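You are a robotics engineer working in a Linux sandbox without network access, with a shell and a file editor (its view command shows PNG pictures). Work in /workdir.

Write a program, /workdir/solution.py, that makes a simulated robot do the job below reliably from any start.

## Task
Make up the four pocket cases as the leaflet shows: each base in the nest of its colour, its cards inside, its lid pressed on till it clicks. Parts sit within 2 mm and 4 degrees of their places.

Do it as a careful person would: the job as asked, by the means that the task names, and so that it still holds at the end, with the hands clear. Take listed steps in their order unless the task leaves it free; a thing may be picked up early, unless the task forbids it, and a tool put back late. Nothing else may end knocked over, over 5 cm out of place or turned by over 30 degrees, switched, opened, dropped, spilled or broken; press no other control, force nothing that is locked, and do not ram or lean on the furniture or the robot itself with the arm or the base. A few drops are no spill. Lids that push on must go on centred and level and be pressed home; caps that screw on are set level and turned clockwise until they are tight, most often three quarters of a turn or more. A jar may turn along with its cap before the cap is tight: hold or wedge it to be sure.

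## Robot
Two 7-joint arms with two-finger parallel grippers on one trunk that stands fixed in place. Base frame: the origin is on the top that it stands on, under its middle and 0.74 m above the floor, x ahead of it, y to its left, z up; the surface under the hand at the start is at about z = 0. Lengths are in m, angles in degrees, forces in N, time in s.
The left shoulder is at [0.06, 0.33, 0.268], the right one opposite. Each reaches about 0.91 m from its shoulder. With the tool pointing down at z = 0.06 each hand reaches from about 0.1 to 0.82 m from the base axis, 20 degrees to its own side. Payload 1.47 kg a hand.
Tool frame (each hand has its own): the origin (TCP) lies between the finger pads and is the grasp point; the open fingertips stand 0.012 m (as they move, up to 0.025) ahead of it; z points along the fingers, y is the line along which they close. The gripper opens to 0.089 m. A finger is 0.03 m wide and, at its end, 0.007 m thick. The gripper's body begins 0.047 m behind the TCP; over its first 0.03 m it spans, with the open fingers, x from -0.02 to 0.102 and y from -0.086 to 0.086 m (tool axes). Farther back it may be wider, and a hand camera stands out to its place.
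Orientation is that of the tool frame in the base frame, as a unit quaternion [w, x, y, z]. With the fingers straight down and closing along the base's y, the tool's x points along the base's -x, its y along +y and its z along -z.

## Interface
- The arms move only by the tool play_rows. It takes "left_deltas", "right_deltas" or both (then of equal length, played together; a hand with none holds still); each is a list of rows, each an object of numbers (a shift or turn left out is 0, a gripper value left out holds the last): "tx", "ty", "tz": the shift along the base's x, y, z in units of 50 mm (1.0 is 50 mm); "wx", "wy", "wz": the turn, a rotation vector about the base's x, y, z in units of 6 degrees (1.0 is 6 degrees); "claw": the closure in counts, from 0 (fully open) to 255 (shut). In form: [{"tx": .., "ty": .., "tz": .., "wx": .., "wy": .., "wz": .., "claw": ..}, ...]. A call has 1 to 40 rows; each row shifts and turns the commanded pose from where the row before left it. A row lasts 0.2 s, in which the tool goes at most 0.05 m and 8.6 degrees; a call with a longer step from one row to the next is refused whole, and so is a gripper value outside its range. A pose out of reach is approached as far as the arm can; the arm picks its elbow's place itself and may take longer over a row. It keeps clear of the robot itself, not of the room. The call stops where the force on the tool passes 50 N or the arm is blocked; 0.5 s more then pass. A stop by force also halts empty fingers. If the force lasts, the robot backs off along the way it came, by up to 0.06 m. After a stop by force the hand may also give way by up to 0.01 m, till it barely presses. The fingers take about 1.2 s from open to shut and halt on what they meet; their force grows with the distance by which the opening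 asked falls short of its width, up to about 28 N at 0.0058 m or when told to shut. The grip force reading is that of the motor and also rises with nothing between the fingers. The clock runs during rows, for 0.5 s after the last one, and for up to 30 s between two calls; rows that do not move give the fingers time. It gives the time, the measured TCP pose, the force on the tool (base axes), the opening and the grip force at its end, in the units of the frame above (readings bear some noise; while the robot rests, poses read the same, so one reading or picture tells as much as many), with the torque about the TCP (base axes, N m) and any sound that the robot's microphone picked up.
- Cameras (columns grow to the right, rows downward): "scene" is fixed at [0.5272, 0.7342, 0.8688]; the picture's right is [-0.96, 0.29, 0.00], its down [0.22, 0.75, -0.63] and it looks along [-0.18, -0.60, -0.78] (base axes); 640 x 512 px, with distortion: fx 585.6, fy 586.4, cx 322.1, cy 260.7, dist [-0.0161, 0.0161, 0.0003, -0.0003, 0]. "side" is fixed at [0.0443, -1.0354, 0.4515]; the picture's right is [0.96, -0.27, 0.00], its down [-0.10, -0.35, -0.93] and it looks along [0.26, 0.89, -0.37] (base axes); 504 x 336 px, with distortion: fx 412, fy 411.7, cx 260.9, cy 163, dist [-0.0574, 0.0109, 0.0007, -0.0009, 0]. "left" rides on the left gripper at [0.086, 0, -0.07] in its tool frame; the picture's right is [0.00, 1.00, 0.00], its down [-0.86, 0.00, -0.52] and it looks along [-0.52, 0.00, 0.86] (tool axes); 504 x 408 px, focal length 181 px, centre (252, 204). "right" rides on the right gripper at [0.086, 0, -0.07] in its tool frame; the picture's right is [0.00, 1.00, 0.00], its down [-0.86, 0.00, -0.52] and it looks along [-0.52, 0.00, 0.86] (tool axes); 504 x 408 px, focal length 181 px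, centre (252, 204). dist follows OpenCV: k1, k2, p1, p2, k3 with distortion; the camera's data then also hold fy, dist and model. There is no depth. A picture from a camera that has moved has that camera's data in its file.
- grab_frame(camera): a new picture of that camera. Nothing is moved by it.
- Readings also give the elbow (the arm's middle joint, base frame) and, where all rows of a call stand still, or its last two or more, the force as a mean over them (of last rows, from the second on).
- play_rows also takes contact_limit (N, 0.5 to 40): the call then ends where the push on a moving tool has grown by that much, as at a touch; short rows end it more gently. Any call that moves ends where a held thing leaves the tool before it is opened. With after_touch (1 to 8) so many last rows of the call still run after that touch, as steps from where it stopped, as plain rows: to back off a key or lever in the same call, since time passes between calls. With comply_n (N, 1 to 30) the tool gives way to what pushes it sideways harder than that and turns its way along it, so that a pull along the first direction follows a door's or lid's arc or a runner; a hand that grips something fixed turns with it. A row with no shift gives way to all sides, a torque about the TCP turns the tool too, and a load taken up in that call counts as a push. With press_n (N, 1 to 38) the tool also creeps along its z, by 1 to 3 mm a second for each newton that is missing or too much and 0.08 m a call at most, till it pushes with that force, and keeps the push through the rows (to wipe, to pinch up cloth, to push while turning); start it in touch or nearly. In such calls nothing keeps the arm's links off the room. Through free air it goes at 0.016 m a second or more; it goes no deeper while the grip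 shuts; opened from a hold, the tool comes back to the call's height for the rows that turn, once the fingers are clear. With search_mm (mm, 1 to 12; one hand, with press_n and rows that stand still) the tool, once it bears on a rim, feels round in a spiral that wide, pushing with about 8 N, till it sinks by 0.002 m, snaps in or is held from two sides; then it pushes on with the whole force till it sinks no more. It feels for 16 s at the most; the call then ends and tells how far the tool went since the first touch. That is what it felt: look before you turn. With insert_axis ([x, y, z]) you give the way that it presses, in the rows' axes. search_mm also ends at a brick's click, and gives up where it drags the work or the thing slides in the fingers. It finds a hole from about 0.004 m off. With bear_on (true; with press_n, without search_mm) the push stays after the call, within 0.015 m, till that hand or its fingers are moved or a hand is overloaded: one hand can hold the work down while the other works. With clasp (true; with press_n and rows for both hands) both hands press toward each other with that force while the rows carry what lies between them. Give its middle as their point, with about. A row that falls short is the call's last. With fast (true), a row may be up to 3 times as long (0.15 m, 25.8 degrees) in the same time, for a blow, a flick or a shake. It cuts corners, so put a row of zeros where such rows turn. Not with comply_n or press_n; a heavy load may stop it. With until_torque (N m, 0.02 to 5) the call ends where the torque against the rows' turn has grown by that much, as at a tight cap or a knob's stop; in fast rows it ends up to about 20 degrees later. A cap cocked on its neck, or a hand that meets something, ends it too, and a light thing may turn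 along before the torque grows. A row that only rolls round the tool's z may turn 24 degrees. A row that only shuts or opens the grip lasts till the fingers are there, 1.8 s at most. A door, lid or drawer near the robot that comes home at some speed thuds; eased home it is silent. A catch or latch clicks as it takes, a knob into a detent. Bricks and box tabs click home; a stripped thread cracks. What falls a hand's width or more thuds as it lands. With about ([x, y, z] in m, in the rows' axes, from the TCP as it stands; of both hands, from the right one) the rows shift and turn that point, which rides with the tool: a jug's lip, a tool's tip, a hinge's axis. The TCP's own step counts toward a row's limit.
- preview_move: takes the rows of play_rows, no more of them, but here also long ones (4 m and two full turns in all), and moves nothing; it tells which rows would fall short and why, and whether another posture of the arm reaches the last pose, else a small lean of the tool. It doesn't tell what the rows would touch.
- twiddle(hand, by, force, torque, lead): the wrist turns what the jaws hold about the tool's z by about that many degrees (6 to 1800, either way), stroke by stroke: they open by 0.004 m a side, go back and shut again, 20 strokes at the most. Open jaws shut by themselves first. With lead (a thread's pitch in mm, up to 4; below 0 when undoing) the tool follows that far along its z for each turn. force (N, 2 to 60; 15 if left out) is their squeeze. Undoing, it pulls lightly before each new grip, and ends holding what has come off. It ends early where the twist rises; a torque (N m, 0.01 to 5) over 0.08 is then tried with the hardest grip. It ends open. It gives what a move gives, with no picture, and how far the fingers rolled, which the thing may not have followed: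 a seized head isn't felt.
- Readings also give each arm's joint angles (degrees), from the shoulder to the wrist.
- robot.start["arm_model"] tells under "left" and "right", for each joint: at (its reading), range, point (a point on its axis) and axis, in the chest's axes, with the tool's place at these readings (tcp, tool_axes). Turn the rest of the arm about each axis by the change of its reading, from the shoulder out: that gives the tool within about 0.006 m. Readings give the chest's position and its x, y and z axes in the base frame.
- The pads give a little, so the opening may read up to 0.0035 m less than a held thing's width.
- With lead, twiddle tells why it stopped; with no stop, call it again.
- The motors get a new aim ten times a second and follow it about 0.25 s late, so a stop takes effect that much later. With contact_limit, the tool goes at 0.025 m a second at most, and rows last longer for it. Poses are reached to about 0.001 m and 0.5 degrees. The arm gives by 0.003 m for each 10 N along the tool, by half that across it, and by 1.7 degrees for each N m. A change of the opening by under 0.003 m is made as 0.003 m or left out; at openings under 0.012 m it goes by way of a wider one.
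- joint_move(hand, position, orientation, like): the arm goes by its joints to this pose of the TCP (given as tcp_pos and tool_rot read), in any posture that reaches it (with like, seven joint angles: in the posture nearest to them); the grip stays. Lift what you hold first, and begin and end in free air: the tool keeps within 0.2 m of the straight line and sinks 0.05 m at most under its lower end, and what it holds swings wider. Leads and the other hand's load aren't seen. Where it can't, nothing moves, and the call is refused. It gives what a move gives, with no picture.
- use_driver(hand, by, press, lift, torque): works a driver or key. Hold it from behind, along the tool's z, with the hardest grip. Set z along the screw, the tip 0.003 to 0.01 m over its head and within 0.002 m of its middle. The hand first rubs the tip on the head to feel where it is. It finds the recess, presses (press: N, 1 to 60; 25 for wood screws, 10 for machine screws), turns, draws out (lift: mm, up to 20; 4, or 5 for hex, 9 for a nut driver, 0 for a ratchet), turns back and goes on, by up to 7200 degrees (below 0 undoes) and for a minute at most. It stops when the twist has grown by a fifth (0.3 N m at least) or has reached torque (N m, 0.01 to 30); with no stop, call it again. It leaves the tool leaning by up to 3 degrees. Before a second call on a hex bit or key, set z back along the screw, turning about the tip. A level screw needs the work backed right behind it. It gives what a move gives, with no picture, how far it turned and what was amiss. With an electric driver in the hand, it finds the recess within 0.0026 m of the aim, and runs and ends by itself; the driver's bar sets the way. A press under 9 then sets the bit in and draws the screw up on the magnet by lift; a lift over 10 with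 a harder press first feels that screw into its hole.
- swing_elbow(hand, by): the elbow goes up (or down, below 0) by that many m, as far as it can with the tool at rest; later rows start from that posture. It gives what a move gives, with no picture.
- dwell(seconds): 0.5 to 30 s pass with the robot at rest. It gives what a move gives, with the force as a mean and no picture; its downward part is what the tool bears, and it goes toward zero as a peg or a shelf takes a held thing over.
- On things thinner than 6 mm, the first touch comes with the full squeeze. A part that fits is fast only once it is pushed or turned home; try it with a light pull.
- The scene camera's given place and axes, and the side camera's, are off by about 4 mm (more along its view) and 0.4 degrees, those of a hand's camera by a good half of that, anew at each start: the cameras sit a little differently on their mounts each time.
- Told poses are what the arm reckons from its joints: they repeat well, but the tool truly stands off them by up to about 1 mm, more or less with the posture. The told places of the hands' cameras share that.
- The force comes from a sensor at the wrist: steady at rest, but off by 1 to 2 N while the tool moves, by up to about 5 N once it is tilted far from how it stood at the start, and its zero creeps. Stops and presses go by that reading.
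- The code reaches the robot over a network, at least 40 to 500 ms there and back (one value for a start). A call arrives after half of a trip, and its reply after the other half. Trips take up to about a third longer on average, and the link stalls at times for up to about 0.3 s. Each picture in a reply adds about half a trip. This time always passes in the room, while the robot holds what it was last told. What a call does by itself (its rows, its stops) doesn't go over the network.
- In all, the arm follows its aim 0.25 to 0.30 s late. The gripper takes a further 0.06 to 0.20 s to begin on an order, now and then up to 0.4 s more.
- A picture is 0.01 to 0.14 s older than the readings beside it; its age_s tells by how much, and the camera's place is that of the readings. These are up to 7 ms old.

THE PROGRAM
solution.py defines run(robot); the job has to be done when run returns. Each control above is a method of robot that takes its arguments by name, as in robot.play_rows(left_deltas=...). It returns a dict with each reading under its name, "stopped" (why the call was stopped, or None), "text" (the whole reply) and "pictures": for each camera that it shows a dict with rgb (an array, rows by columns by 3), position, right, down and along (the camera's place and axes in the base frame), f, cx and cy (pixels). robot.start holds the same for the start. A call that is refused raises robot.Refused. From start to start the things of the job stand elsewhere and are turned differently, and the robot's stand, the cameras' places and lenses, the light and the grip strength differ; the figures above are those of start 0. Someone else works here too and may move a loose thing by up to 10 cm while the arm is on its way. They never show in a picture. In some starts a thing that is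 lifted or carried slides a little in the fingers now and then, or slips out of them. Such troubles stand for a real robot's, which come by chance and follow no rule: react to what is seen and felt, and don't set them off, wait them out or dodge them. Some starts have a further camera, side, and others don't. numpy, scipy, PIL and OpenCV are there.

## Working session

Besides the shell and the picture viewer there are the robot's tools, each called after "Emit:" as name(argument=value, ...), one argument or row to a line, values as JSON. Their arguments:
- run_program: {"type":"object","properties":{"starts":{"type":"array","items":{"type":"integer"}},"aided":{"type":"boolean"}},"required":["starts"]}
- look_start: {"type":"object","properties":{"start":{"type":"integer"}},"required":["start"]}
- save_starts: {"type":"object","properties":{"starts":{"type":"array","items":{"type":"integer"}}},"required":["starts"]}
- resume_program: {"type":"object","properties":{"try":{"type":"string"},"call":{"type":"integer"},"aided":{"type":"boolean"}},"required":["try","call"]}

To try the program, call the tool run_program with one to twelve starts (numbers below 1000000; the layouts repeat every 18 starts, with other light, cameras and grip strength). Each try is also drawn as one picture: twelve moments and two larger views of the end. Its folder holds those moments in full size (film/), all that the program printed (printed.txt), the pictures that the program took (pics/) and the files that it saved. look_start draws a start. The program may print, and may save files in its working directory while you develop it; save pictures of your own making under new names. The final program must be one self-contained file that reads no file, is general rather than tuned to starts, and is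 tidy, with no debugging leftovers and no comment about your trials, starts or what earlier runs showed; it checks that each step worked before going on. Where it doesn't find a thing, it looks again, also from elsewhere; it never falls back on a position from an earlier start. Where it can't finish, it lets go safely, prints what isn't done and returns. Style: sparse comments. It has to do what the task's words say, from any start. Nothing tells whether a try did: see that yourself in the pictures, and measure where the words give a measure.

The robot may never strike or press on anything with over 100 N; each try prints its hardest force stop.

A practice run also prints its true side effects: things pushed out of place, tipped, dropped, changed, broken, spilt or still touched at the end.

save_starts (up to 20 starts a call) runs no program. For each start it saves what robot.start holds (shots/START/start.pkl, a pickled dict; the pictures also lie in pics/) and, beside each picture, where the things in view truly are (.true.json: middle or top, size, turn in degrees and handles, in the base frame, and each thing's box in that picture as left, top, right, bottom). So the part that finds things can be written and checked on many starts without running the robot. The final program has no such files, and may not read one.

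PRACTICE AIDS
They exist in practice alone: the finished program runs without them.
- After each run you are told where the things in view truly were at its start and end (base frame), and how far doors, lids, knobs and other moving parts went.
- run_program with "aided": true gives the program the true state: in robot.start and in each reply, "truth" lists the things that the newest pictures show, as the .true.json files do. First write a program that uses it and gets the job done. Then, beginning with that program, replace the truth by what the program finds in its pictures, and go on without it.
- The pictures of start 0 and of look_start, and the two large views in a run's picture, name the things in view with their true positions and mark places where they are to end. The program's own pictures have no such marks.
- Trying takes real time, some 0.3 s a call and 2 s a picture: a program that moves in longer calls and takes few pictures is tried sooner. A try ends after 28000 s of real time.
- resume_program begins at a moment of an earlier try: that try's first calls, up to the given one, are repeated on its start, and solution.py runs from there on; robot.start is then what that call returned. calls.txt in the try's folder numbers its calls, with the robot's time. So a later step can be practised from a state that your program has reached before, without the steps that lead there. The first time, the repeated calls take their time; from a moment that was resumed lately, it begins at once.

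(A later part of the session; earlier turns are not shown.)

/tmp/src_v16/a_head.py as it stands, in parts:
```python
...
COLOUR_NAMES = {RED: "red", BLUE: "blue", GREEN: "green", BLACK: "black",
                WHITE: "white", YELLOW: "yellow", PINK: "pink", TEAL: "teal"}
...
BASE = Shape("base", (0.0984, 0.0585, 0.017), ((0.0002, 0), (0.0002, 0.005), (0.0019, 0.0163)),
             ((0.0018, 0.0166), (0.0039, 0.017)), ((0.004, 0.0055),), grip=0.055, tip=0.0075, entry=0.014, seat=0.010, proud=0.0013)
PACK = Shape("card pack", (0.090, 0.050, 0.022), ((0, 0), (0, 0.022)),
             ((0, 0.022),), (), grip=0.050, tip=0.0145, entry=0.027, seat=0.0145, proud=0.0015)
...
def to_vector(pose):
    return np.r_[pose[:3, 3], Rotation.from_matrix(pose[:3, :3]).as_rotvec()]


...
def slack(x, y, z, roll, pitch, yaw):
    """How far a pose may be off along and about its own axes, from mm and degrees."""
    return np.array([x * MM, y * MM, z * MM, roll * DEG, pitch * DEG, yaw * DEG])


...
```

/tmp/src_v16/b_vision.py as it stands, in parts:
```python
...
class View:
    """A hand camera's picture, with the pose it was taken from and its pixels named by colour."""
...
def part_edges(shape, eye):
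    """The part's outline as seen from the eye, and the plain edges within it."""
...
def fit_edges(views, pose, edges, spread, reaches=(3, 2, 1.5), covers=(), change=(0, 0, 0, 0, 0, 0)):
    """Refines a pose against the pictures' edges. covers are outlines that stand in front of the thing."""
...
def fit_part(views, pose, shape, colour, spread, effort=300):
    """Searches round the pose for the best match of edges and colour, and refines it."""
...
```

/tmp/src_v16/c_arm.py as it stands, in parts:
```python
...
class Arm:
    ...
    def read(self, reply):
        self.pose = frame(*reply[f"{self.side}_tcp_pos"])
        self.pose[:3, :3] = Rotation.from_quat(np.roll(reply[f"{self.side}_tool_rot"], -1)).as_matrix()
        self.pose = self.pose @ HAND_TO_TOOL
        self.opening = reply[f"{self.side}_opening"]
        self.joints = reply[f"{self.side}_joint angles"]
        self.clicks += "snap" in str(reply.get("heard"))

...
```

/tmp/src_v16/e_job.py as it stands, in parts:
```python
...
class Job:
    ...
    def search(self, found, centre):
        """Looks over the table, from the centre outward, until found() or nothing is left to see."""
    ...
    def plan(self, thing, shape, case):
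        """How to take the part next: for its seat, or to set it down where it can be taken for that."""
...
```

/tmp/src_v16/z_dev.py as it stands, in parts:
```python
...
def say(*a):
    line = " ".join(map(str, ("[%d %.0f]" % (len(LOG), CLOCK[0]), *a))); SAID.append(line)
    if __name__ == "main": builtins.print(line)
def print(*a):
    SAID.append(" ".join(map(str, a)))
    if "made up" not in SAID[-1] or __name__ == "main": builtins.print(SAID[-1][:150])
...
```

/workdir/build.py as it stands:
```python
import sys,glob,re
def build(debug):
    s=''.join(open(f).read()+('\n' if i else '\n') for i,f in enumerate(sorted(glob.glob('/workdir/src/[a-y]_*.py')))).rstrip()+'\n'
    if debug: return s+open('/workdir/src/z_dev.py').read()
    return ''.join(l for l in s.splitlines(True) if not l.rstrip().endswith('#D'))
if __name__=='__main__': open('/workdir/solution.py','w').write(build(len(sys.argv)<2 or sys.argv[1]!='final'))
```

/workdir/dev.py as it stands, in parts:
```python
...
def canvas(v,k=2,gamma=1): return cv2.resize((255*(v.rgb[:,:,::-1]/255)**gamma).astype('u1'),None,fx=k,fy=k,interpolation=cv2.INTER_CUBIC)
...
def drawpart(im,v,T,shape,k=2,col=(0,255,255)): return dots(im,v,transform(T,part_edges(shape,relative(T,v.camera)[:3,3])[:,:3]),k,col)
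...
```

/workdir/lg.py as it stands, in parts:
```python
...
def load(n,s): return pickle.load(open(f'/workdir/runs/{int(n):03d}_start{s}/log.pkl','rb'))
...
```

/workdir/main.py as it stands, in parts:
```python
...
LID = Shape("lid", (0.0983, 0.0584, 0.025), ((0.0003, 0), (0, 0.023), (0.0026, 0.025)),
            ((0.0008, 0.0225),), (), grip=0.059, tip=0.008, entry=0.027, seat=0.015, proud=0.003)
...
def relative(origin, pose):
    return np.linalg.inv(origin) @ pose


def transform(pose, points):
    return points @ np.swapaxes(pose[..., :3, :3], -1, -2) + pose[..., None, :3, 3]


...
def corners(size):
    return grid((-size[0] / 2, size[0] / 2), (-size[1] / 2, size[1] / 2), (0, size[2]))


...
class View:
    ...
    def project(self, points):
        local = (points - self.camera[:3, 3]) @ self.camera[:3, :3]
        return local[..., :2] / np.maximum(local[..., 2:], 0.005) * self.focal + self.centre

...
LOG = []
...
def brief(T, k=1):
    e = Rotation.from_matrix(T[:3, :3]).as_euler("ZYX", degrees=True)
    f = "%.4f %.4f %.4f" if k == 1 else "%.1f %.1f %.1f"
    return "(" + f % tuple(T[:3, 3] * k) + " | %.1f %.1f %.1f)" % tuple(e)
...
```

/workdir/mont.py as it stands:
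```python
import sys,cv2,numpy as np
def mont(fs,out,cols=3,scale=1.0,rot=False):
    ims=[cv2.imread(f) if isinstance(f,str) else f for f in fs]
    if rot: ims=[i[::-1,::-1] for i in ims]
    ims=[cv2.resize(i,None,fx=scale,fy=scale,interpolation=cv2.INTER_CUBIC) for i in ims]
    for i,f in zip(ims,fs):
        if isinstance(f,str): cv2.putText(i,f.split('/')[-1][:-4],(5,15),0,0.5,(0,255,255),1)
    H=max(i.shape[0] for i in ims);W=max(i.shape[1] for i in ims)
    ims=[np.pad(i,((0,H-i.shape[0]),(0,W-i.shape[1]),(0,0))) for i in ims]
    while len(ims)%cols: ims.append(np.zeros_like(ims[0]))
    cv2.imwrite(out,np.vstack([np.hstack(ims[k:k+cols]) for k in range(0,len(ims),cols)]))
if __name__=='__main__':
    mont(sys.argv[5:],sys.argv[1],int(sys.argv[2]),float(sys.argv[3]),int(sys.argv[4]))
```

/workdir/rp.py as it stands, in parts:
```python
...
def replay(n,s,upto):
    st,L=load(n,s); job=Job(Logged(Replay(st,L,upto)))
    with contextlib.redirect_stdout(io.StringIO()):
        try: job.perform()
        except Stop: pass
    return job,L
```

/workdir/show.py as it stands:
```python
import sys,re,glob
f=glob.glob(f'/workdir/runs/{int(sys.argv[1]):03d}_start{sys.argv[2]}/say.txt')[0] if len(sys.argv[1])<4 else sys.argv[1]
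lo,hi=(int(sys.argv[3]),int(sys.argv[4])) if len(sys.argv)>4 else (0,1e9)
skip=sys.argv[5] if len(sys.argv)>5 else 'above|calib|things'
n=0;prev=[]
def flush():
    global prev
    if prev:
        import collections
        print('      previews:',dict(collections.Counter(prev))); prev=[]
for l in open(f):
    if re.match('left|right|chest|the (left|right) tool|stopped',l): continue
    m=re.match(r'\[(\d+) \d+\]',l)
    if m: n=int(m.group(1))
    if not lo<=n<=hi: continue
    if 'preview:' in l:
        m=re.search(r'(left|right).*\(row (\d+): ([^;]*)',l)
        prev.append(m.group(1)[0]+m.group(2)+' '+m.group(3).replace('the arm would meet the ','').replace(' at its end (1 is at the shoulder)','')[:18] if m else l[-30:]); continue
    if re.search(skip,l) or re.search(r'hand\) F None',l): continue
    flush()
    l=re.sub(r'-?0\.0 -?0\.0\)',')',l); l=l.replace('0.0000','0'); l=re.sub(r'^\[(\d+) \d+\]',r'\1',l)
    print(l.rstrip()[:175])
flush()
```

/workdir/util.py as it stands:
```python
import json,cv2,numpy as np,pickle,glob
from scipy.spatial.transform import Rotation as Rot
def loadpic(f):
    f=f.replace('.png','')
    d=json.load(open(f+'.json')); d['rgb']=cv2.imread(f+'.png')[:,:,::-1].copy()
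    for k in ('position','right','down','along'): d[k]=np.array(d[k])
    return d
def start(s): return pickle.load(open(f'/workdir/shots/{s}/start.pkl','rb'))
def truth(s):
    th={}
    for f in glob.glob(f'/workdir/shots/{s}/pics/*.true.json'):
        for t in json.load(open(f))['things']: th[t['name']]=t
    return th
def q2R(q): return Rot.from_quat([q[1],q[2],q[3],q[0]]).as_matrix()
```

```bash
cd /workdir; cat > ctx.py <<'E'
import sys,re,subprocess
run,start,pat=sys.argv[1:4]; b=int(sys.argv[4]) if len(sys.argv)>4 else 8; a=int(sys.argv[5]) if len(sys.argv)>5 else 8
L=subprocess.run(['python3','show.py',run,start],capture_output=True,text=True).stdout.splitlines()
keep=set()
for i,l in enumerate(L):
    if re.search(pat,l): keep|=set(range(max(i-b,0),min(i+a+1,len(L))))
p=-1
for i in sorted(keep):
    if i!=p+1: print('...')
    print(L[i]); p=i
E
echo 47; python3 ctx.py 16 47 "slipped|neither" 4 7; echo 53;  python3 ctx.py 16 53 "met something" 14 8
```

```text
47
...
48 plan right (0.1317 -0.0091 -0.0001 | 93.4 ) grip (-16.3 -1.9 32.4 | 20.0 -15.0 -0.0) 0.089 turn None ev -1.9 w 2.6 [67.88  0.27 45.56]
51 plan right (0.1122 -0.0093 -0.0001 | 93.7 ) grip (-27.3 -1.9 32.4 | 20.0 -15.0 -0.0) 0.089 turn None ev -6.2 w 4.0 [70.85  0.25 42.86]
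56 == base red
58     right stopped in row 3 (right hand): the held thing left the tool; the commanded pose is now the measured one None [0.1284 0.0044 0.0745] [-0.2, 0.9, -0.3]
red base: it slipped out of the fingers
58 == base red
71   stray (0.1101 -0.0025 -0.0019 | -77.3 0.0 1.7) score 0.90 sup 0.70
72 plan right (0.1103 -0.0015 0.0001 | 102.9 ) grip (-27.5 -1.0 32.4 | -170.0 15.0 0.0) 0.071 turn None ev -8.4 w 3.7 [ 71.3    0.26 221.56]
75 plan right (0.1104 -0.0011 0.0001 | 102.7 ) grip (-38.5 -1.0 32.4 | -170.0 15.0 0.0) 0.081 turn None ev -13.0 w 3.8 [ 70.02   0.25 222.72]
80 == base red
82     right stopped in row 3 (right hand): the held thing left the tool; the commanded pose is now the measured one None [0.1338 0.0007 0.0746] [-0.3, 0.1, -1.0]
red base: it slipped out of the fingers
82 == base red
95   stray (0.1116 0.0030 -0.0008 | 107.1 -0.5 -1.9) score 0.93 sup 0.66
96 plan right (0.1116 0.0021 0.0001 | 106.9 ) grip (-27.5 -1.0 32.4 | 10.0 -15.0 -0.0) 0.081 turn None ev -10.7 w 2.9 [70.23  0.26 46.72]
99 plan right (0.1123 0.0035 -0.0001 | 107.3 ) grip (-27.5 -1.0 32.4 | 10.0 -15.0 -0.0) 0.081 turn None ev -16.2 w 4.1 [70.11  0.27 47.18]
104 == base red
106     right stopped in row 3 (right hand): the held thing left the tool; the commanded pose is now the measured one None [ 0.1265 -0.0365  0.1158] [0.1, 0.0, -0.5]
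red base: it slipped out of the fingers
106 == base red
119   stray (0.1090 0.0066 -0.0007 | -67.3 0.7 1.1) score 0.92 sup 0.68
120 plan right (0.1090 0.0069 -0.0001 | -66.7 ) grip (32.9 0.0 33.8 | 0.0 3) 0.075 turn None ev -7.1 w 2.7 [ 60.16   0.22 233.12]
124 plan right (0.1095 0.0069 -0.0001 | -66.5 ) grip (32.9 0.0 33.8 | 0.0 3) 0.075 turn None ev -14.5 w 4.8 [ 59.98   0.22 233.5 ]
130 == base red
134   set down (0.0900 0.0899 0.0041 | 0.0 -0.1 0.0)
140 plan right (0.0915 0.0896 -0.0001 | -0.1 ) grip (11.0 0.0 29.3 | 0.0 ) 0.075 turn 0 ev -6.3 w 3.5 [ 84.22   0.42 275.73]
...
311   hover jig (-0.3 0.1 0.0 | -0.0 ) sup 0.97 part sup 0.98
313   down [0. 0.] (-0.8 -0.4 -0.0 | 0.1 -0.1 -0.1)
316 == lid red
      previews: {"r9 robot's body": 2}
red lid: neither hand can take it as it lies
318 == lid red
328   stray (0.2050 -0.3677 0.0012 | 114.2 -0.1 0.6) score 0.85 sup 0.81
329 plan right (0.2046 -0.3678 0.0002 | 114.6 ) grip (-5.4 0.0 28.2 | 180.0 15.0 0.0) 0.074 turn None ev 4.2 w 3.0 [-30.18   0.2  324.73]
333 plan right (0.2056 -0.3686 -0.0001 | 114.2 ) grip (-5.4 0.0 28.2 | 180.0 15.0 0.0) 0.074 turn None ev 7.1 w 4.6 [-30.35   0.2  324.57]
339 == lid red
343   set down (0.3000 -0.3002 0.0003 | 120.0 -0.1 -0.0)
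349 plan right (0.2998 -0.2996 -0 | 119.9 ) grip (0.0 0.0 29.0 | 180.0 ) 0.074 turn 180 ev 6.0 w 4.9 [  7.23   0.24 292.71]
53
...
164   down [ 1.7 -1.7] (1.9 -1.6 14.5 | -0.1 0.2 0.0)
pink card pack: it didn't go in
165 == card pack green
167     right stopped in row 7 (right hand): the held thing left the tool; the commanded pose is now the measured one None [ 0.2998 -0.0598  0.0827] [0.1, 0.1, 0.2]
pink card pack: it slipped out of the fingers
167 == card pack green
180   stray (0.2997 -0.0593 -0.0001 | -0.2 0.3 0.1) score 1.03 sup 0.92
181 plan right (0.2995 -0.0592 0.0002 | -0.2 ) grip (0.0 0.0 37.1 | 180.0 ) 0.066 turn 0 ev 0.0 w 4.4 [ 48.52   0.36 131.33]
187   in hand 0.0500 (-0.5 0.0 -0.4 | 0.0 -0.1 0.2) sup 0.93 sc 0.68
189   hover jig (0.1 -0.1 -0.3 | -0.0 ) sup 0.97 part sup 0.92
191   down [0. 0.] (-0.3 -0.2 -0.0 | -0.1 0.0 -0.1)
194 == card pack blue
195 plan right (0.3079 -0.5770 0 | 127.0 ) grip (0.0 0.0 37.1 | 0.0 ) 0.066 turn None ev 0.0 w 1.5 [-44.9    0.35 171.9 ]
200 plan right (0.3080 -0.5768 0.0001 | 127.1 ) grip (0.0 0.0 37.1 | 0.0 ) 0.066 turn None ev 0.0 w 5.1 [-44.86   0.35 171.93]
yellow card pack: the fingers met something
206 == card pack blue
215   stray (0.3694 -0.5861 0.0004 | 123.2 0.1 -0.4) score 1.00 sup 0.89
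216 plan right (0.3695 -0.5863 0.0001 | 123.4 ) grip (0.0 0.0 37.1 | 180.0 ) 0.066 turn 0 ev 0.0 w 3.5 [-39.63   0.4  343.01]
223   in hand 0.0500 (-0.2 -0.1 -0.4 | 0.0 0.1 -0.2) sup 0.94 sc 0.73
225   hover jig (-0.1 -0.2 0.2 | -0.0 ) sup 0.96 part sup 0.91
227   down [0. 0.] (-0.9 -0.4 0.1 | -0.2 -0.1 -0.0)
230 == card pack black
234 plan left (0.1254 0.0311 0.0001 | -125.0 ) grip (0.0 0.0 37.1 | 0.0 ) 0.066 turn 0 ev 0.0 w 3.4 [-77.65   0.31 312.61]
```

```bash
cd /workdir; echo 56; python3 ctx.py 16 56 "didn't go in" 20 10 | grep -v "down \[" ; python3 ctx.py 16 56 "didn't go in" 16 0 | head -8; echo 50; python3 ctx.py 16 50 "didn't go in" 19 9 | awk '/down \[/{n++; if(n%15>3)next} {print}'
```

```text
56
...
204   pressed (0.2 1.0 0.3 | 0.4 -0.0 0.1) 1
205 == lid black
206 plan right (0.3740 -0.4675 -0 | 12.6 ) grip (0.0 0.0 29.0 | 180.0 ) 0.074 turn 180 ev 3.0 w 1.9 [-23.66   0.34 216.26]
214   in hand 0.0596 (-0.7 0.0 0.2 | 0.1 0.1 -0.0) sup 0.55 sc 0.54
216   hover jig (0.1 0.2 -0.0 | -0.0 ) sup 0.90 part sup 0.47
black lid: it didn't go in
233 == lid black
237   set down (0.2399 -0.1497 0.0048 | -179.8 -0.1 -0.0)
241 plan right (0.2423 -0.1496 -0.0002 | -179.7 ) grip (0.0 0.0 29.0 | 180.0 ) 0.074 turn 180 ev 5.9 w 4.0 [ 44.7    0.26 315.6 ]
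247   in hand 0.0592 (-0.3 0.1 -0.0 | 0.1 0.2 0.0) sup 0.76 sc 0.67
249   hover jig (0.0 0.1 -0.2 | -0.1 ) sup 0.93 part sup 0.74
...
216   hover jig (0.1 0.2 -0.0 | -0.0 ) sup 0.90 part sup 0.47
218   down [0. 0.] (-0.2 0.4 21.0 | 0.2 -0.2 0.1)
219   down [1.2 0. ] (2.0 0.6 20.8 | 0.2 0.3 -0.2)
220   down [-1.2  0. ] (-1.3 0.4 10.7 | 0.2 0.3 -0.3)
221   down [0.6 1. ] (0.8 1.4 21.0 | 0.2 0.3 -0.2)
222   down [-0.6 -1. ] (0.1 -0.2 10.9 | 0.2 0.3 -0.2)
223   down [-0.6  1. ] (0.2 1.8 11.2 | 0.1 -0.0 -0.3)
50
...
171 == card pack blue
172 plan right (0.4807 -0.4365 0 | 67.7 ) grip (-11.0 0.0 37.1 | 180.0 ) 0.066 turn 0 ev 0.0 w 2.0 [-15.64   0.43 263.36]
180   in hand 0.0500 (0.2 0.1 -0.4 | 0.0 0.2 0.0) sup 0.90 sc 0.78
182   hover jig (-0.3 -0.2 -0.0 | 0.0 ) sup 0.96 part sup 0.86
184   down [0. 0.] (-0.4 -0.0 6.7 | 0.1 -0.1 0.1)
185   down [1.2 0. ] (0.9 -0.0 11.9 | 0.1 -0.2 0.1)
186   down [-1.2  0. ] (-1.9 -0.0 6.6 | 0.1 -0.0 0.1)
198   down [ 1.7 -1.7] (0.6 -0.9 6.1 | -0.0 0.6 -0.0)
yellow card pack: it didn't go in
199 == card pack blue
203   set down (0.4202 -0.3307 0.0064 | 0.0 -0.1 0.0)
207 plan right (0.4198 -0.3305 0.0001 | 0.1 ) grip (0.0 0.0 37.1 | 180.0 ) 0.066 turn 0 ev 0.0 w 5.3 [ -0.08   0.36 180.21]
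213   in hand 0.0500 (0.0 0.0 -0.1 | 0.1 0.0 -0.3) sup 0.93 sc 0.71
215   hover jig (-0.1 0.2 -0.3 | -0.1 ) sup 0.96 part sup 0.88
217   down [0. 0.] (-0.4 -0.1 0.2 | 0.2 )
222 == card pack red
226 plan left (0.4589 0.1925 0.0003 | 37.0 ) grip (0.0 0.0 37.1 | 180.0 ) 0.066 turn 0 ev 0.0 w 2.3 [-19.01   0.42 236.05]
234   in hand 0.0500 (-0.3 -0.1 -0.4 | 0.0 -0.1 0.0) sup 0.92 sc 0.81
...
282 == lid black
283 plan right (0.5808 -0.5438 0 | -8.0 ) grip (0.0 0.0 29.0 | 180.0 ) 0.074 turn 0 ev 1.9 w 2.2 [-22.32   0.56 194.33]
289   in hand 0.0592 (-0.3 0.0 -0.0 | 0.1 0.1 -0.2) sup 0.65 sc 0.60
291   hover jig (-0.4 0.3 -0.1 | -0.0 ) sup 0.95 part sup 0.72
293   down [0. 0.] (-1.2 -0.8 10.7 | 0.1 0.5 0.1)
294   down [1.2 0. ] (0.9 -1.1 21.5 | 0.1 0.1 0.1)
306   down [-0.  -2.4] (-0.2 -2.8 11.4 | 0.1 -0.1 -0.0)
307   down [ 1.7 -1.7] (1.2 -2.7 21.1 | -0.0 )
black lid: it didn't go in
308 == lid black
312   set down (0.3003 -0.3598 -0.0003 | -0.0 -0.1 0.0)
316 plan right (0.2974 -0.3597 0.0002 | 0.1 ) grip (0.0 0.0 29.0 | 180.0 ) 0.074 turn 0 ev 4.4 w 4.9 [ -7.13   0.24 187.24]
322   in hand 0.0596 (0.3 0.1 -0.4 | -0.0 -0.2 -0.1) sup 0.80 sc 0.63
324   hover jig (-0.2 0.3 -0.0 | -0.0 ) sup 0.94 part sup 0.89
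326   down [0. 0.] (-0.9 -0.3 0.9 | -0.2 -0.2 0.0)
332     right stopped in row 11 (right hand) F snap [ 0.2947 -0.2011  0.0643] [-1.9, -0.2, 3.1]
332   pressed (-0.7 -0.3 0.0 | 0.1 ) 1
333 == lid blue
```

```bash
cd /workdir; cat slim.py; cat rp.py; ls runs/016_start50; du -sh runs
```

```text
"""Keeps a picture-free copy of each log."""
import sys,pickle,glob,os
for f in glob.glob(f'/workdir/runs/{int(sys.argv[1]):03d}_start*/log.pkl'):
    st,L=pickle.load(open(f,'rb')); st={k:v for k,v in st.items() if k!='pictures'}
    L=[(n,k,o if isinstance(o,str) else {x:y for x,y in o.items() if x!='pictures'}) for n,k,o in L]
    pickle.dump((st,L),open(f.replace('log.pkl','slim.pkl'),'wb'))
"""Replays a logged try up to a call, and gives the job as it stood then."""
from lg import *
import io,contextlib
class Stop(Exception): pass
class Refused(Exception): pass
class Replay:
    Refused=Refused
    def __init__(s,st,L,n): s.start=st; s.L=L; s.i=0; s.n=n
    def __getattr__(s,name):
        def call(**k):
            if s.i>=s.n: raise Stop
            nm,kk,o=s.L[s.i]; s.i+=1
            assert nm==name,(s.i,nm,name)
            if isinstance(o,str): raise Refused(o)
            return o
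        return call
def replay(n,s,upto):
    st,L=load(n,s); job=Job(Logged(Replay(st,L,upto)))
    with contextlib.redirect_stdout(io.StringIO()):
        try: job.perform()
        except Stop: pass
    return job,L
calls.txt
film
film.png
log.pkl
pics
printed.txt
say.txt
slim.pkl
solution.py
6.7G	runs
```

```bash
cd /workdir; cat > v1.py <<'E'
from rp import *
import main
cap=[]
orig=main.fit_part
def spy(views,pose,shape,colour,spread,effort=300):
    f=orig(views,pose,shape,colour,spread,effort); cap.append((len(LOG),views[0],pose,shape,colour,spread,f)); return f
main.fit_part=spy
job,L=replay(16,50,323)
sel=[c for c in cap if c[4]==BLACK and c[3] is LID and (c[0] in(289,291,322,) or 283<c[0]<289)]
ims=[]
for n,v,pose,shape,colour,spread,f in sel:
    print(n,brief(relative(pose,f.pose),1000),brief(f.pose),round(f.support,2),round(f.score,2))
    im=canvas(v,4,0.5); drawpart(im,v,f.pose,shape,4)
    u=v.project(transform(f.pose,corners(shape.size))); c=u.mean(0)*4
    x0=int(np.clip(c[0]-320,0,2016-640)); y0=int(np.clip(c[1]-330,0,1632-660)); ims.append(im[y0:y0+660,x0:x0+640])
pickle.dump(sel and [(n,v,pose,colour,f.pose) for n,v,pose,shape,colour,spread,f in sel],open('/tmp/bl.pkl','wb'))
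ims=ims[-4:]
cv2.imwrite('a.png',np.vstack([np.hstack(ims[:2]),np.hstack(ims[2:4])]))
E
OMP_NUM_THREADS=2 python3 v1.py
```

```text
285 (0.9 -0.7 0.0 | 0.2 -0.0 0.0) (0.5845 -0.5443 0.0000 | -8.2 -0.0 0.0) 0.71 0.81
289 (-0.3 0.0 0.3 | 0.1 0.0 -0.0) (0.5845 -0.5439 0.0003 | -8.1 0.0 -0.0) 0.65 0.6
291 (-0.2 0.1 0.0 | 0.0 -0.1 -0.0) (0.2936 -0.2016 0.0485 | -0.0 -0.3 -0.2) 0.72 0.6
322 (0.3 0.1 0.0 | -0.0 -0.0 -0.0) (0.2971 -0.3593 0.0000 | 0.3 -0.0 -0.0) 0.8 0.63
```

View /workdir/a.png

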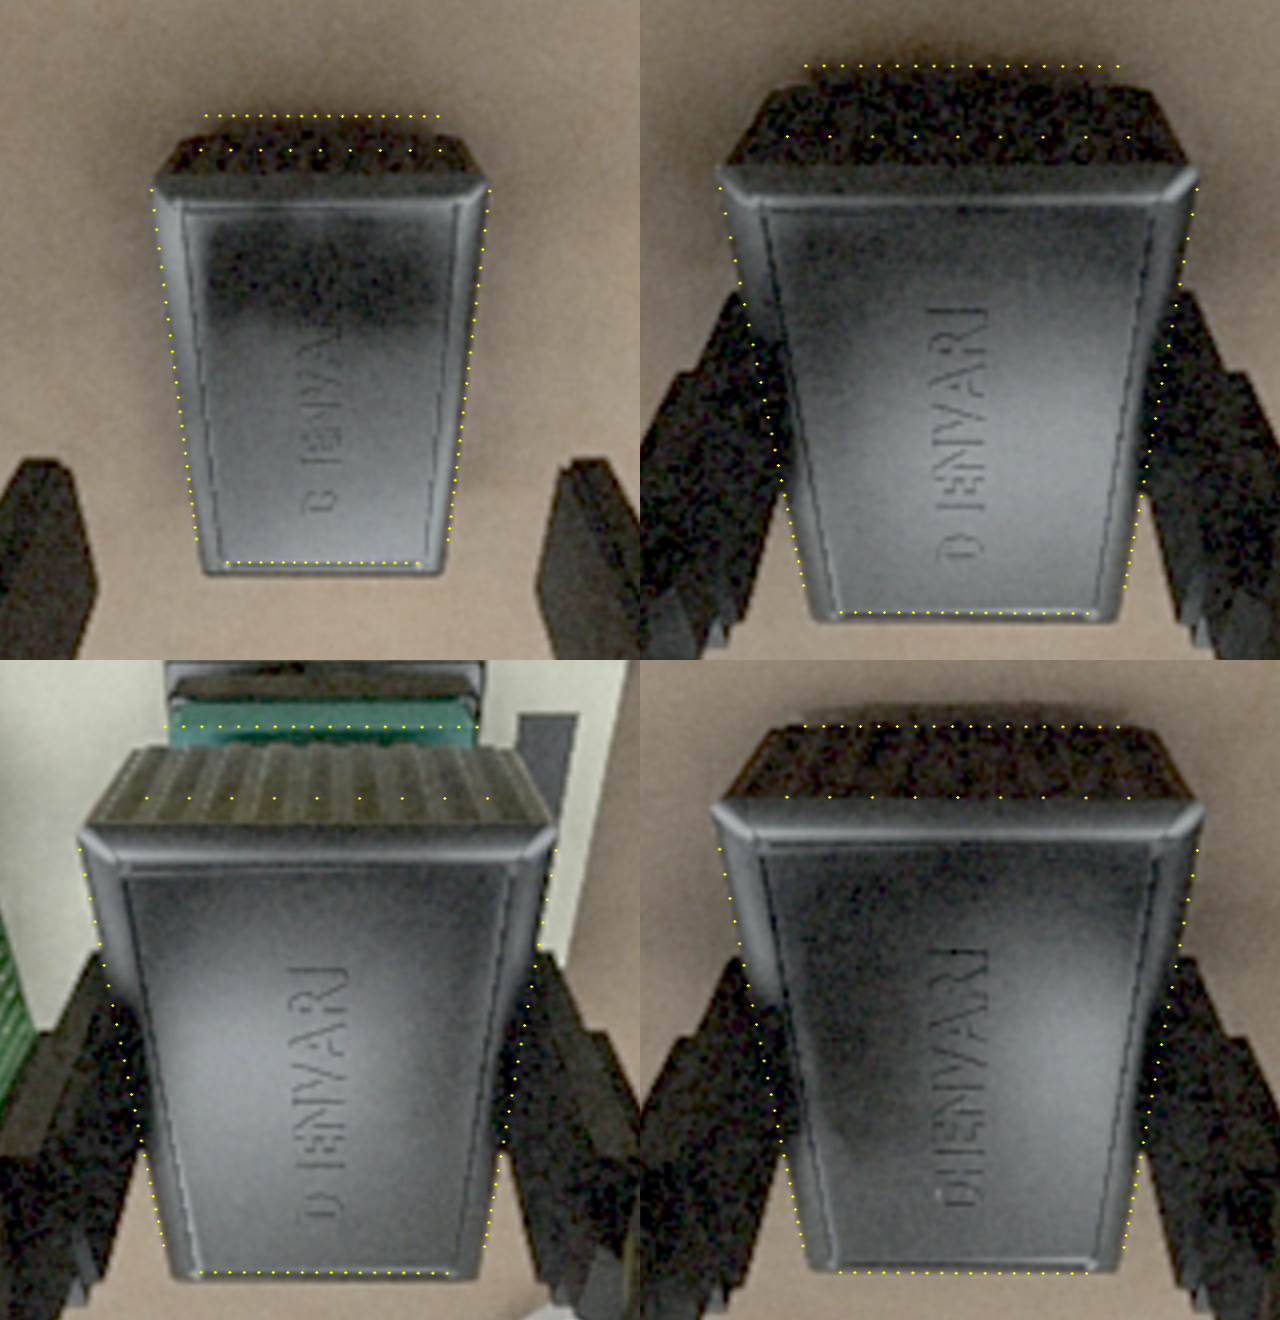

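```bash
cd /workdir; cat > cap.py <<'E'
"""Captures the grasp and hover views of each insertion of a run."""
from rp import *
import main
cap=[]
orig=main.fit_part
def spy(views,pose,shape,colour,spread,effort=300):
    f=orig(views,pose,shape,colour,spread,effort)
    kind='grasp' if abs(spread[0]-.0015)<1e-9 else 'hover' if abs(spread[0]-.0003)<1e-9 else None
    if kind:
        v=views[0]
        cap.append(dict(n=len(LOG),kind=kind,shape=shape.name,colour=colour,pose=pose,fit=f.pose,sup=f.support,rgb=v.rgb.astype('u1'),hand=v.hand,camera=v.camera,labels=v.labels,blocked=v.blocked,focal=v.focal,centre=v.centre))
    return f
main.fit_part=spy
for s in map(int,sys.argv[2:]):
    cap.clear()
    try: replay(sys.argv[1],s,9999)
    except Exception as e: print(s,'ended',repr(e)[:80])
    pickle.dump(cap,open(f'/tmp/cap_{sys.argv[1]}_{s}.pkl','wb')); print(s,len(cap),flush=True)
E
export OMP_NUM_THREADS=1; (python3 cap.py 16 39 47 50 53 26 55 & python3 cap.py 16 56 61 62 67 69 71; wait)
```

```text
56 26
39 30
61 24
62 24
47 24
50 31
67 31
53 30
69 25
26 ended FellShort("the left arm didn't get there")
26 13
71 24
55 24
```

```bash
cd /workdir; cat > jf.py <<'E'
from dev import *
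SH={s.name:s for s in (BASE,PACK,LID)}
def mk(c):
    v=View.__new__(View); v.rgb=c['rgb'].astype('f4')
    for k in('hand','camera','labels','blocked','focal','centre'): setattr(v,k,c[k])
    smooth=cv2.GaussianBlur(v.rgb,(0,0),.8)
    across,down=(cv2.Sobel(np.sqrt(smooth+4),cv2.CV_32F,dx,1-dx) for dx in (1,0))
    v.gradients=np.dstack([np.sum(a*b,axis=2)*~v.blocked for a,b in((across,across),(across,down),(down,down))])
    return v
def pairs():
    for f in sorted(glob.glob('/tmp/cap_*.pkl')):
        C=pickle.load(open(f,'rb')); run,s=f[9:-4].split('_'); say=open(f'/workdir/runs/{int(run):03d}_start{s}/say.txt').read().splitlines()
        for a,b in zip(C,C[1:]):
            if a['kind']=='grasp' and b['kind']=='hover':
                i=next(i for i,l in enumerate(say) if l.startswith(f'[{b["n"]} ') and 'hover' in l); downs=0; out='ok'
                for l in say[i+1:]:
                    if '==' in l: break
                    if 'down [' in l: downs+=1; 
                    if downs==1 and 'down [' in l: z=l.split('(')[1].split()[2]
                    if not l.startswith('[') and ':' in l: out=l.split(': ')[1][:14]
                yield s,a,b,downs,out,z
if __name__=='__main__':
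    D=[]
    for s,a,b,downs,out,z in pairs():
        sh=SH[a['shape']]; v1,v2=mk(a),mk(b); v1.camera=v2.camera
        f=fit_part([v1,v2],b['pose'],sh,a['colour'],slack(2,.3,.3,.1,.2,.3),200)
        sup=[fit_edges([v],f.pose,lambda e:part_edges(sh,e),slack(.2,.2,.2,.1,.1,.1),(1.25,1)).support for v in(v1,v2)]
        g=fit_part([v2],b['pose'],sh,a['colour'],slack(3,.5,4,.3,2,.5),300); g0=fit_part([v2],f.pose,sh,a['colour'],slack(.2,.2,.2,.1,.1,.1),10)
        d=to_vector(relative(b['pose'],f.pose))/slack(1,1,1,1,1,1); D.append(d); e=to_vector(relative(f.pose,g.pose))/slack(1,1,1,1,1,1)
        if downs!=1 or abs(d[:3]).max()>.7 or min(sup)<.5 or g.score-g0.score>.04:
            print(s,b['n'],COLOUR_NAMES[a['colour']],sh.name,'downs',downs,z if downs else '',out,'| joint',d[:3].round(1),'sup',np.round(sup,2),'old %.2f %.2f'%(a['sup'],b['sup']),'| free',e[[0,2,4]].round(1),'gain %.2f sup %.2f'%(g.score-g0.score,g.support))
    print(len(D),np.median(np.abs(D),axis=0).round(2))
E
OMP_NUM_THREADS=2 python3 jf.py
```

```text
26 85 green base downs 5 2.7 ok | joint [ 0.  -0.  -0.2] sup [0.81 0.62] old 0.75 0.61 | free [ 4.7 -4.1 -1.9] gain 0.08 sup 0.67
26 108 red base downs 1 -0.5 ok | joint [-0.  -0.1  0. ] sup [0.76 0.57] old 0.71 0.55 | free [ 3.8 -3.1 -1.2] gain 0.06 sup 0.60
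26 125 black base downs 7 2.7 ok | joint [-0.   0.1 -0.2] sup [0.55 0.57] old 0.52 0.55 | free [ 2.2 -2.3  5.8] gain 0.09 sup 0.60
39 53 blue base downs 3 3.0 ok | joint [0. 0. 0.] sup [0.89 0.84] old 0.89 0.84 | free [ 3.9 -4.1 -2.9] gain 0.05 sup 0.74
39 71 green base downs 1 -2.7 ok | joint [ 0.  0. -0.] sup [0.92 0.79] old 0.92 0.79 | free [ 2.7 -2.1 -0.6] gain 0.04 sup 0.73
39 85 black base downs 0  it has shifted | joint [-0.7 -0.   0.2] sup [0.52 0.28] old 0.62 0.25 | free [-1.  -6.3 -5.9] gain 0.27 sup 0.60
39 103 black base downs 1 -0.6 ok | joint [-0.  0.  0.] sup [0.82 0.77] old 0.81 0.77 | free [-4.1 -0.  -4. ] gain 0.07 sup 0.76
39 117 red base downs 1 -0.5 ok | joint [0.1 0.1 0.1] sup [0.9  0.82] old 0.87 0.81 | free [-3.1 -3.2  1.9] gain 0.07 sup 0.71
39 342 blue lid downs 0  it has shifted | joint [ 0.2 -0.   0.2] sup [0.76 0.16] old 0.72 0.14 | free [ 0.3 -5.7 -0.2] gain 0.38 sup 0.93
47 39 black base downs 4 2.7 ok | joint [0.1 0.  0. ] sup [0.75 0.7 ] old 0.74 0.71 | free [ 3.9 -1.1  2.2] gain 0.04 sup 0.37
47 150 red base downs 1 -0.7 ok | joint [ 0.  -0.1 -0.1] sup [0.82 0.72] old 0.81 0.72 | free [ 2.1 -2.8 -2.1] gain 0.05 sup 0.78
47 186 blue base downs 1 -0.4 ok | joint [ 0.1 -0.   0.1] sup [0.9  0.84] old 0.88 0.84 | free [-2.7 -2.2  0.7] gain 0.05 sup 0.76
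47 202 green base downs 1 -0.3 ok | joint [ 0. -0.  0.] sup [0.94 0.83] old 0.93 0.84 | free [-2.9 -2.6  1. ] gain 0.06 sup 0.75
50 55 red base downs 1 -0.2 ok | joint [ 0.1 -0.  -0.2] sup [0.9  0.81] old 0.86 0.81 | free [ 3.7 -4.  -2.6] gain 0.04 sup 0.62
50 71 black base downs 1 -0.5 ok | joint [ 0.   0.  -0.1] sup [0.85 0.69] old 0.81 0.68 | free [-4.7  0.9 -3.5] gain 0.08 sup 0.73
50 85 blue base downs 1 -0.3 ok | joint [-0.1 -0.  -0.1] sup [0.91 0.74] old 0.91 0.74 | free [-4.1 -4.6  2.4] gain 0.05 sup 0.72
50 99 green base downs 1 -0.5 ok | joint [-0.1 -0.   0. ] sup [0.87 0.78] old 0.85 0.77 | free [ 3.1 -2.8 -1. ] gain 0.07 sup 0.78
50 182 yellow card pack downs 15 6.7 it didn't go i | joint [ 0.1 -0.   0.1] sup [0.91 0.87] old 0.90 0.86 | free [ 0.2  0.2 -0.2] gain -0.02 sup 0.89
50 291 black lid downs 15 10.7 it didn't go i | joint [-3.6  0.1  0.1] sup [0.7  0.81] old 0.65 0.72 | free [ 0.4  0.3 -0.2] gain 0.01 sup 0.80
50 347 blue lid downs 0  it has shifted | joint [0.1 0.  0.1] sup [0.89 0.12] old 0.86 0.12 | free [ 0.1 -3.6  0. ] gain 0.32 sup 0.89
53 64 blue base downs 1 -0.3 ok | joint [ 0.1  0.1 -0.2] sup [0.88 0.8 ] old 0.86 0.79 | free [ 3.4 -3.4 -2. ] gain 0.05 sup 0.59
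53 97 black base downs 1 -0.8 ok | joint [-0.  -0.1 -0.1] sup [0.7 0.7] old 0.69 0.69 | free [6.  1.8 2.9] gain 0.07 sup 0.76
53 113 green base downs 1 -0.7 ok | joint [-0. -0. -0.] sup [0.82 0.85] old 0.81 0.86 | free [-4.4 -4.5  2.7] gain 0.07 sup 0.71
53 148 pink card pack downs 15 2.4 it didn't go i | joint [-0.1 -0.  -0.2] sup [0.91 0.2 ] old 0.90 0.51 | free [ 0.6 -1.8 -0.1] gain 0.17 sup 0.91
53 243 teal card pack downs 0  it has shifted | joint [-0. -0. -0.] sup [0.92 0.4 ] old 0.91 0.41 | free [ 0.2 -4.2 -0.5] gain 0.31 sup 0.86
53 317 red lid downs 0  it has shifted | joint [ 0.1 -0.   0.2] sup [0.71 0.06] old 0.62 0.15 | free [ 0.8 -5.9 -1. ] gain 0.40 sup 0.81
55 64 blue base downs 1 -0.6 ok | joint [ 0.   0.  -0.1] sup [0.92 0.68] old 0.89 0.68 | free [ 2.6 -2.1 -0.8] gain 0.04 sup 0.70
55 78 green base downs 1 -0.5 ok | joint [ 0.1  0.  -0.1] sup [0.76 0.78] old 0.76 0.78 | free [-3.1 -2.8  0.9] gain 0.08 sup 0.70
55 114 black base downs 1 -0.8 ok | joint [ 0.1 -0.  -0.3] sup [0.73 0.56] old 0.58 0.53 | free [-3.4 -0.5 -4.4] gain 0.05 sup 0.64
56 48 red base downs 1 -0.3 ok | joint [ 0.1  0.1 -0. ] sup [0.83 0.68] old 0.80 0.65 | free [-2.7 -3.7  2.3] gain 0.08 sup 0.82
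56 79 blue base downs 3 3.0 ok | joint [-0.1  0.1 -0.2] sup [0.76 0.64] old 0.76 0.63 | free [-1.1 -1.4  0.8] gain 0.04 sup 0.68
56 100 green base downs 1 -0.3 ok | joint [-0.   0.   0.1] sup [0.91 0.85] old 0.91 0.85 | free [ 3.7 -3.7 -2.5] gain 0.05 sup 0.71
56 216 black lid downs 15 21.0 it didn't go i | joint [-3.2  0.  -0.2] sup [0.58 0.83] old 0.55 0.47 | free [-0.2 -0.3 -0.1] gain 0.01 sup 0.87
56 249 black lid downs 5 10.7 ok | joint [-0.3  0.  -0.2] sup [0.79 0.78] old 0.76 0.74 | free [-0.2 -0.3 -0. ] gain 0.00 sup 0.80
61 62 red base downs 1 -0.9 ok | joint [ 0.1  0.  -0.2] sup [0.73 0.61] old 0.72 0.58 | free [-3.6 -4.   2.1] gain 0.09 sup 0.70
61 77 blue base downs 1 -0.7 ok | joint [ 0.  -0.2 -0.4] sup [0.7  0.62] old 0.58 0.54 | free [ 3.5 -3.4 -1.5] gain 0.06 sup 0.70
61 93 green base downs 1 -0.7 ok | joint [-0.   0.1 -0.3] sup [0.76 0.52] old 0.63 0.46 | free [-4.8 -5.1  2.8] gain 0.10 sup 0.73
61 113 black base downs 1 -0.4 ok | joint [-0.   0.  -0.2] sup [0.57 0.41] old 0.58 0.40 | free [ 3.8 -3.7  2.1] gain 0.15 sup 0.45
62 72 black base downs 3 3.9 ok | joint [ 1.4 -0.1 -0.4] sup [0.63 0.49] old 0.38 0.40 | free [-4.5  0.7 -3.4] gain 0.09 sup 0.74
62 110 blue base downs 1 -0.5 ok | joint [0.  0.  0.1] sup [0.91 0.71] old 0.91 0.71 | free [ 2.3 -2.6 -1.8] gain 0.05 sup 0.77
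62 124 green base downs 1 -0.2 ok | joint [0.1 0.  0.1] sup [0.92 0.78] old 0.91 0.77 | free [-3.1 -2.7  1. ] gain 0.06 sup 0.71
67 102 blue base downs 1 -0.3 ok | joint [ 0.1 -0.1  0. ] sup [0.92 0.82] old 0.91 0.81 | free [-3.3 -3.3  2.1] gain 0.06 sup 0.62
67 166 green base downs 1 -0.6 ok | joint [-0.1 -0.   0.1] sup [0.85 0.75] old 0.84 0.74 | free [ 3.1 -2.6 -1. ] gain 0.08 sup 0.73
67 295 yellow card pack downs 0  it has shifted | joint [-2.5  0.   0. ] sup [0.41 0.31] old 0.85 0.21 | free [ 1.9 -5.   0. ] gain 0.22 sup 0.94
67 387 blue lid downs 1 1.3 ok | joint [-0.7  0.   0.3] sup [0.61 0.62] old 0.68 0.87 | free [-1.   1.6  1.6] gain 0.00 sup 0.84
67 408 black lid downs 0  it has shifted | joint [0.1 0.  0.1] sup [0.86 0.16] old 0.84 0.16 | free [ 2.7 -4.9  0. ] gain 0.36 sup 0.79
69 73 red base downs 1 -0.4 ok | joint [0. 0. 0.] sup [0.86 0.84] old 0.85 0.83 | free [ 3.3 -3.4 -2.3] gain 0.06 sup 0.76
69 90 blue base downs 3 3.2 ok | joint [-0.1 -0.1 -0. ] sup [0.92 0.74] old 0.90 0.73 | free [-2.9 -3.2  2.3] gain 0.04 sup 0.79
69 106 green base downs 5 3.2 ok | joint [-0.  -0.3  0.1] sup [0.83 0.86] old 0.75 0.83 | free [ 2.5 -1.9 -0.4] gain 0.04 sup 0.81
69 189 yellow card pack downs 2 11.4 ok | joint [ 0.1 -0.   0.1] sup [0.99 0.98] old 0.98 0.97 | free [ 0.2  0.2 -0.1] gain -0.00 sup 0.99
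71 64 blue base downs 1 -0.5 ok | joint [0.  0.  0.1] sup [0.86 0.85] old 0.85 0.84 | free [-2.9 -2.9  2.1] gain 0.04 sup 0.71
71 115 green base downs 1 -0.3 ok | joint [ 0. -0. -0.] sup [0.91 0.9 ] old 0.88 0.90 | free [ 3.2 -3.6 -2.3] gain 0.08 sup 0.76
149 [0.08 0.03 0.09 0.   0.06 0.02]
```

```bash
cd /workdir; cat > gs.py <<'E'
import sys,glob,re,collections
for run in sys.argv[1:]:
  for f in sorted(glob.glob(f'/workdir/runs/{int(run):03d}_start*/say.txt')):
    L=open(f).read().splitlines(); s=f.split('start')[1].split('/')[0]; plan=None; what=None
    for i,l in enumerate(L):
        if '] ==' in l: what=l.split('== ')[1]
        if '] plan ' in l: plan=(l,what)
        if plan and ('in hand' in l): plan=None
        if plan and ('set down' in l or (not l.startswith('[') and ':' in l)):
            g=re.search(r'grip \((.*?)\) (\S+)',plan[0]); 
            print(s,plan[0].split()[0][1:],plan[1].ljust(16),g.group(1).ljust(36),'OK z=%.1f'%(1000*float(l.split('(')[1].split()[2])) if 'set down' in l else l.split(': ')[1]); plan=None
E
python3 gs.py 16 | sort -k3,3 -s
```

```text
26 48 base blue        16.6 -0.0 32.4 | 180.0 -15.0 0.0     OK z=0.1
47 51 base red         -27.3 -1.9 32.4 | 20.0 -15.0 -0.0    it slipped out of the fingers
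47 75 base red         -38.5 -1.0 32.4 | -170.0 15.0 0.0    it slipped out of the fingers
47 99 base red         -27.5 -1.0 32.4 | 10.0 -15.0 -0.0    it slipped out of the fingers
47 124 base red         32.9 0.0 33.8 | 0.0 30.0 0.0         OK z=4.1
47 162 base blue        -10.9 0.0 33.8 | 180.0 30.0 0.0      OK z=0.8
50 32 base red         -16.6 0.0 32.4 | 0.0 -15.0 0.0       OK z=0.4
53 36 base blue        5.6 -0.0 32.4 | 180.0 -15.0 0.0      OK z=-0.0
55 41 base blue        -5.6 0.0 32.4 | 0.0 -15.0 0.0        OK z=0.1
61 36 base red         16.6 -0.0 32.4 | 180.0 -15.0 0.0     OK z=0.8
62 88 base blue        -16.6 0.0 32.4 | 0.0 -15.0 0.0       OK z=-0.4
67 39 base blue        -21.9 0.0 33.8 | 180.0 30.0 0.0      OK z=22.6
67 127 base red         0.0 0.0 29.3 | 180.0 0.0 0.0         OK z=3.2
67 191 base black       0.0 0.0 29.3 | 180.0 0.0 0.0         OK z=0.5
69 51 base red         10.9 0.0 33.8 | 0.0 30.0 0.0         OK z=-0.1
71 37 base blue        -5.6 0.0 32.4 | 0.0 -15.0 0.0        OK z=0.5
26 142 card pack black  32.6 -3.9 31.1 | -20.0 30.0 0.0      OK z=1.8
39 127 card pack black  11.3 0.0 31.1 | 0.0 30.0 0.0         OK z=0.0
39 203 card pack blue   -22.3 0.0 31.1 | 180.0 30.0 0.0      OK z=0.1
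39 240 card pack blue   0.0 0.0 40.6 | 180.0 0.0 0.0         OK z=0.8
47 211 card pack black  16.8 -0.0 29.7 | 180.0 -15.0 0.0     OK z=0.6
47 269 card pack green  16.8 0.0 29.7 | 0.0 15.0 0.0         OK z=0.3
50 109 card pack green  5.8 -0.0 29.7 | 180.0 -15.0 0.0      OK z=7.0
50 143 card pack black  -27.8 1.0 29.7 | -10.0 -15.0 0.0     OK z=1.0
53 123 card pack green  16.8 -0.0 29.7 | 180.0 -15.0 0.0     OK z=-0.1
53 200 card pack blue   0.0 0.0 37.1 | 0.0 0.0 0.0           the fingers met something
53 259 card pack black  11.3 0.0 31.1 | 0.0 30.0 0.0         OK z=1.3
61 160 card pack black  22.3 0.0 31.1 | 0.0 30.0 0.0         OK z=0.3
62 135 card pack black  32.6 -3.9 31.1 | -20.0 30.0 0.0      OK z=1.1
67 273 card pack blue   5.8 0.0 29.7 | 0.0 15.0 0.0          OK z=0.1
71 125 card pack green  16.8 -0.0 29.7 | 180.0 -15.0 0.0     OK z=0.3
71 163 card pack blue   0.0 0.0 37.1 | 0.0 0.0 0.0           OK z=0.2
47 333 lid red          -5.4 0.0 28.2 | 180.0 15.0 0.0       OK z=0.3
55 192 lid red          10.5 0.0 29.7 | 0.0 30.0 0.0         OK z=0.6
55 252 lid green        -10.5 0.0 29.7 | 180.0 30.0 0.0      OK z=0.4
56 272 lid green        -16.4 0.0 28.2 | 0.0 -15.0 0.0       OK z=7.9
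62 225 lid red          -5.4 0.0 28.2 | 180.0 15.0 0.0       OK z=0.2
69 260 lid green        -21.5 0.0 29.7 | 180.0 30.0 0.0      OK z=0.3
```

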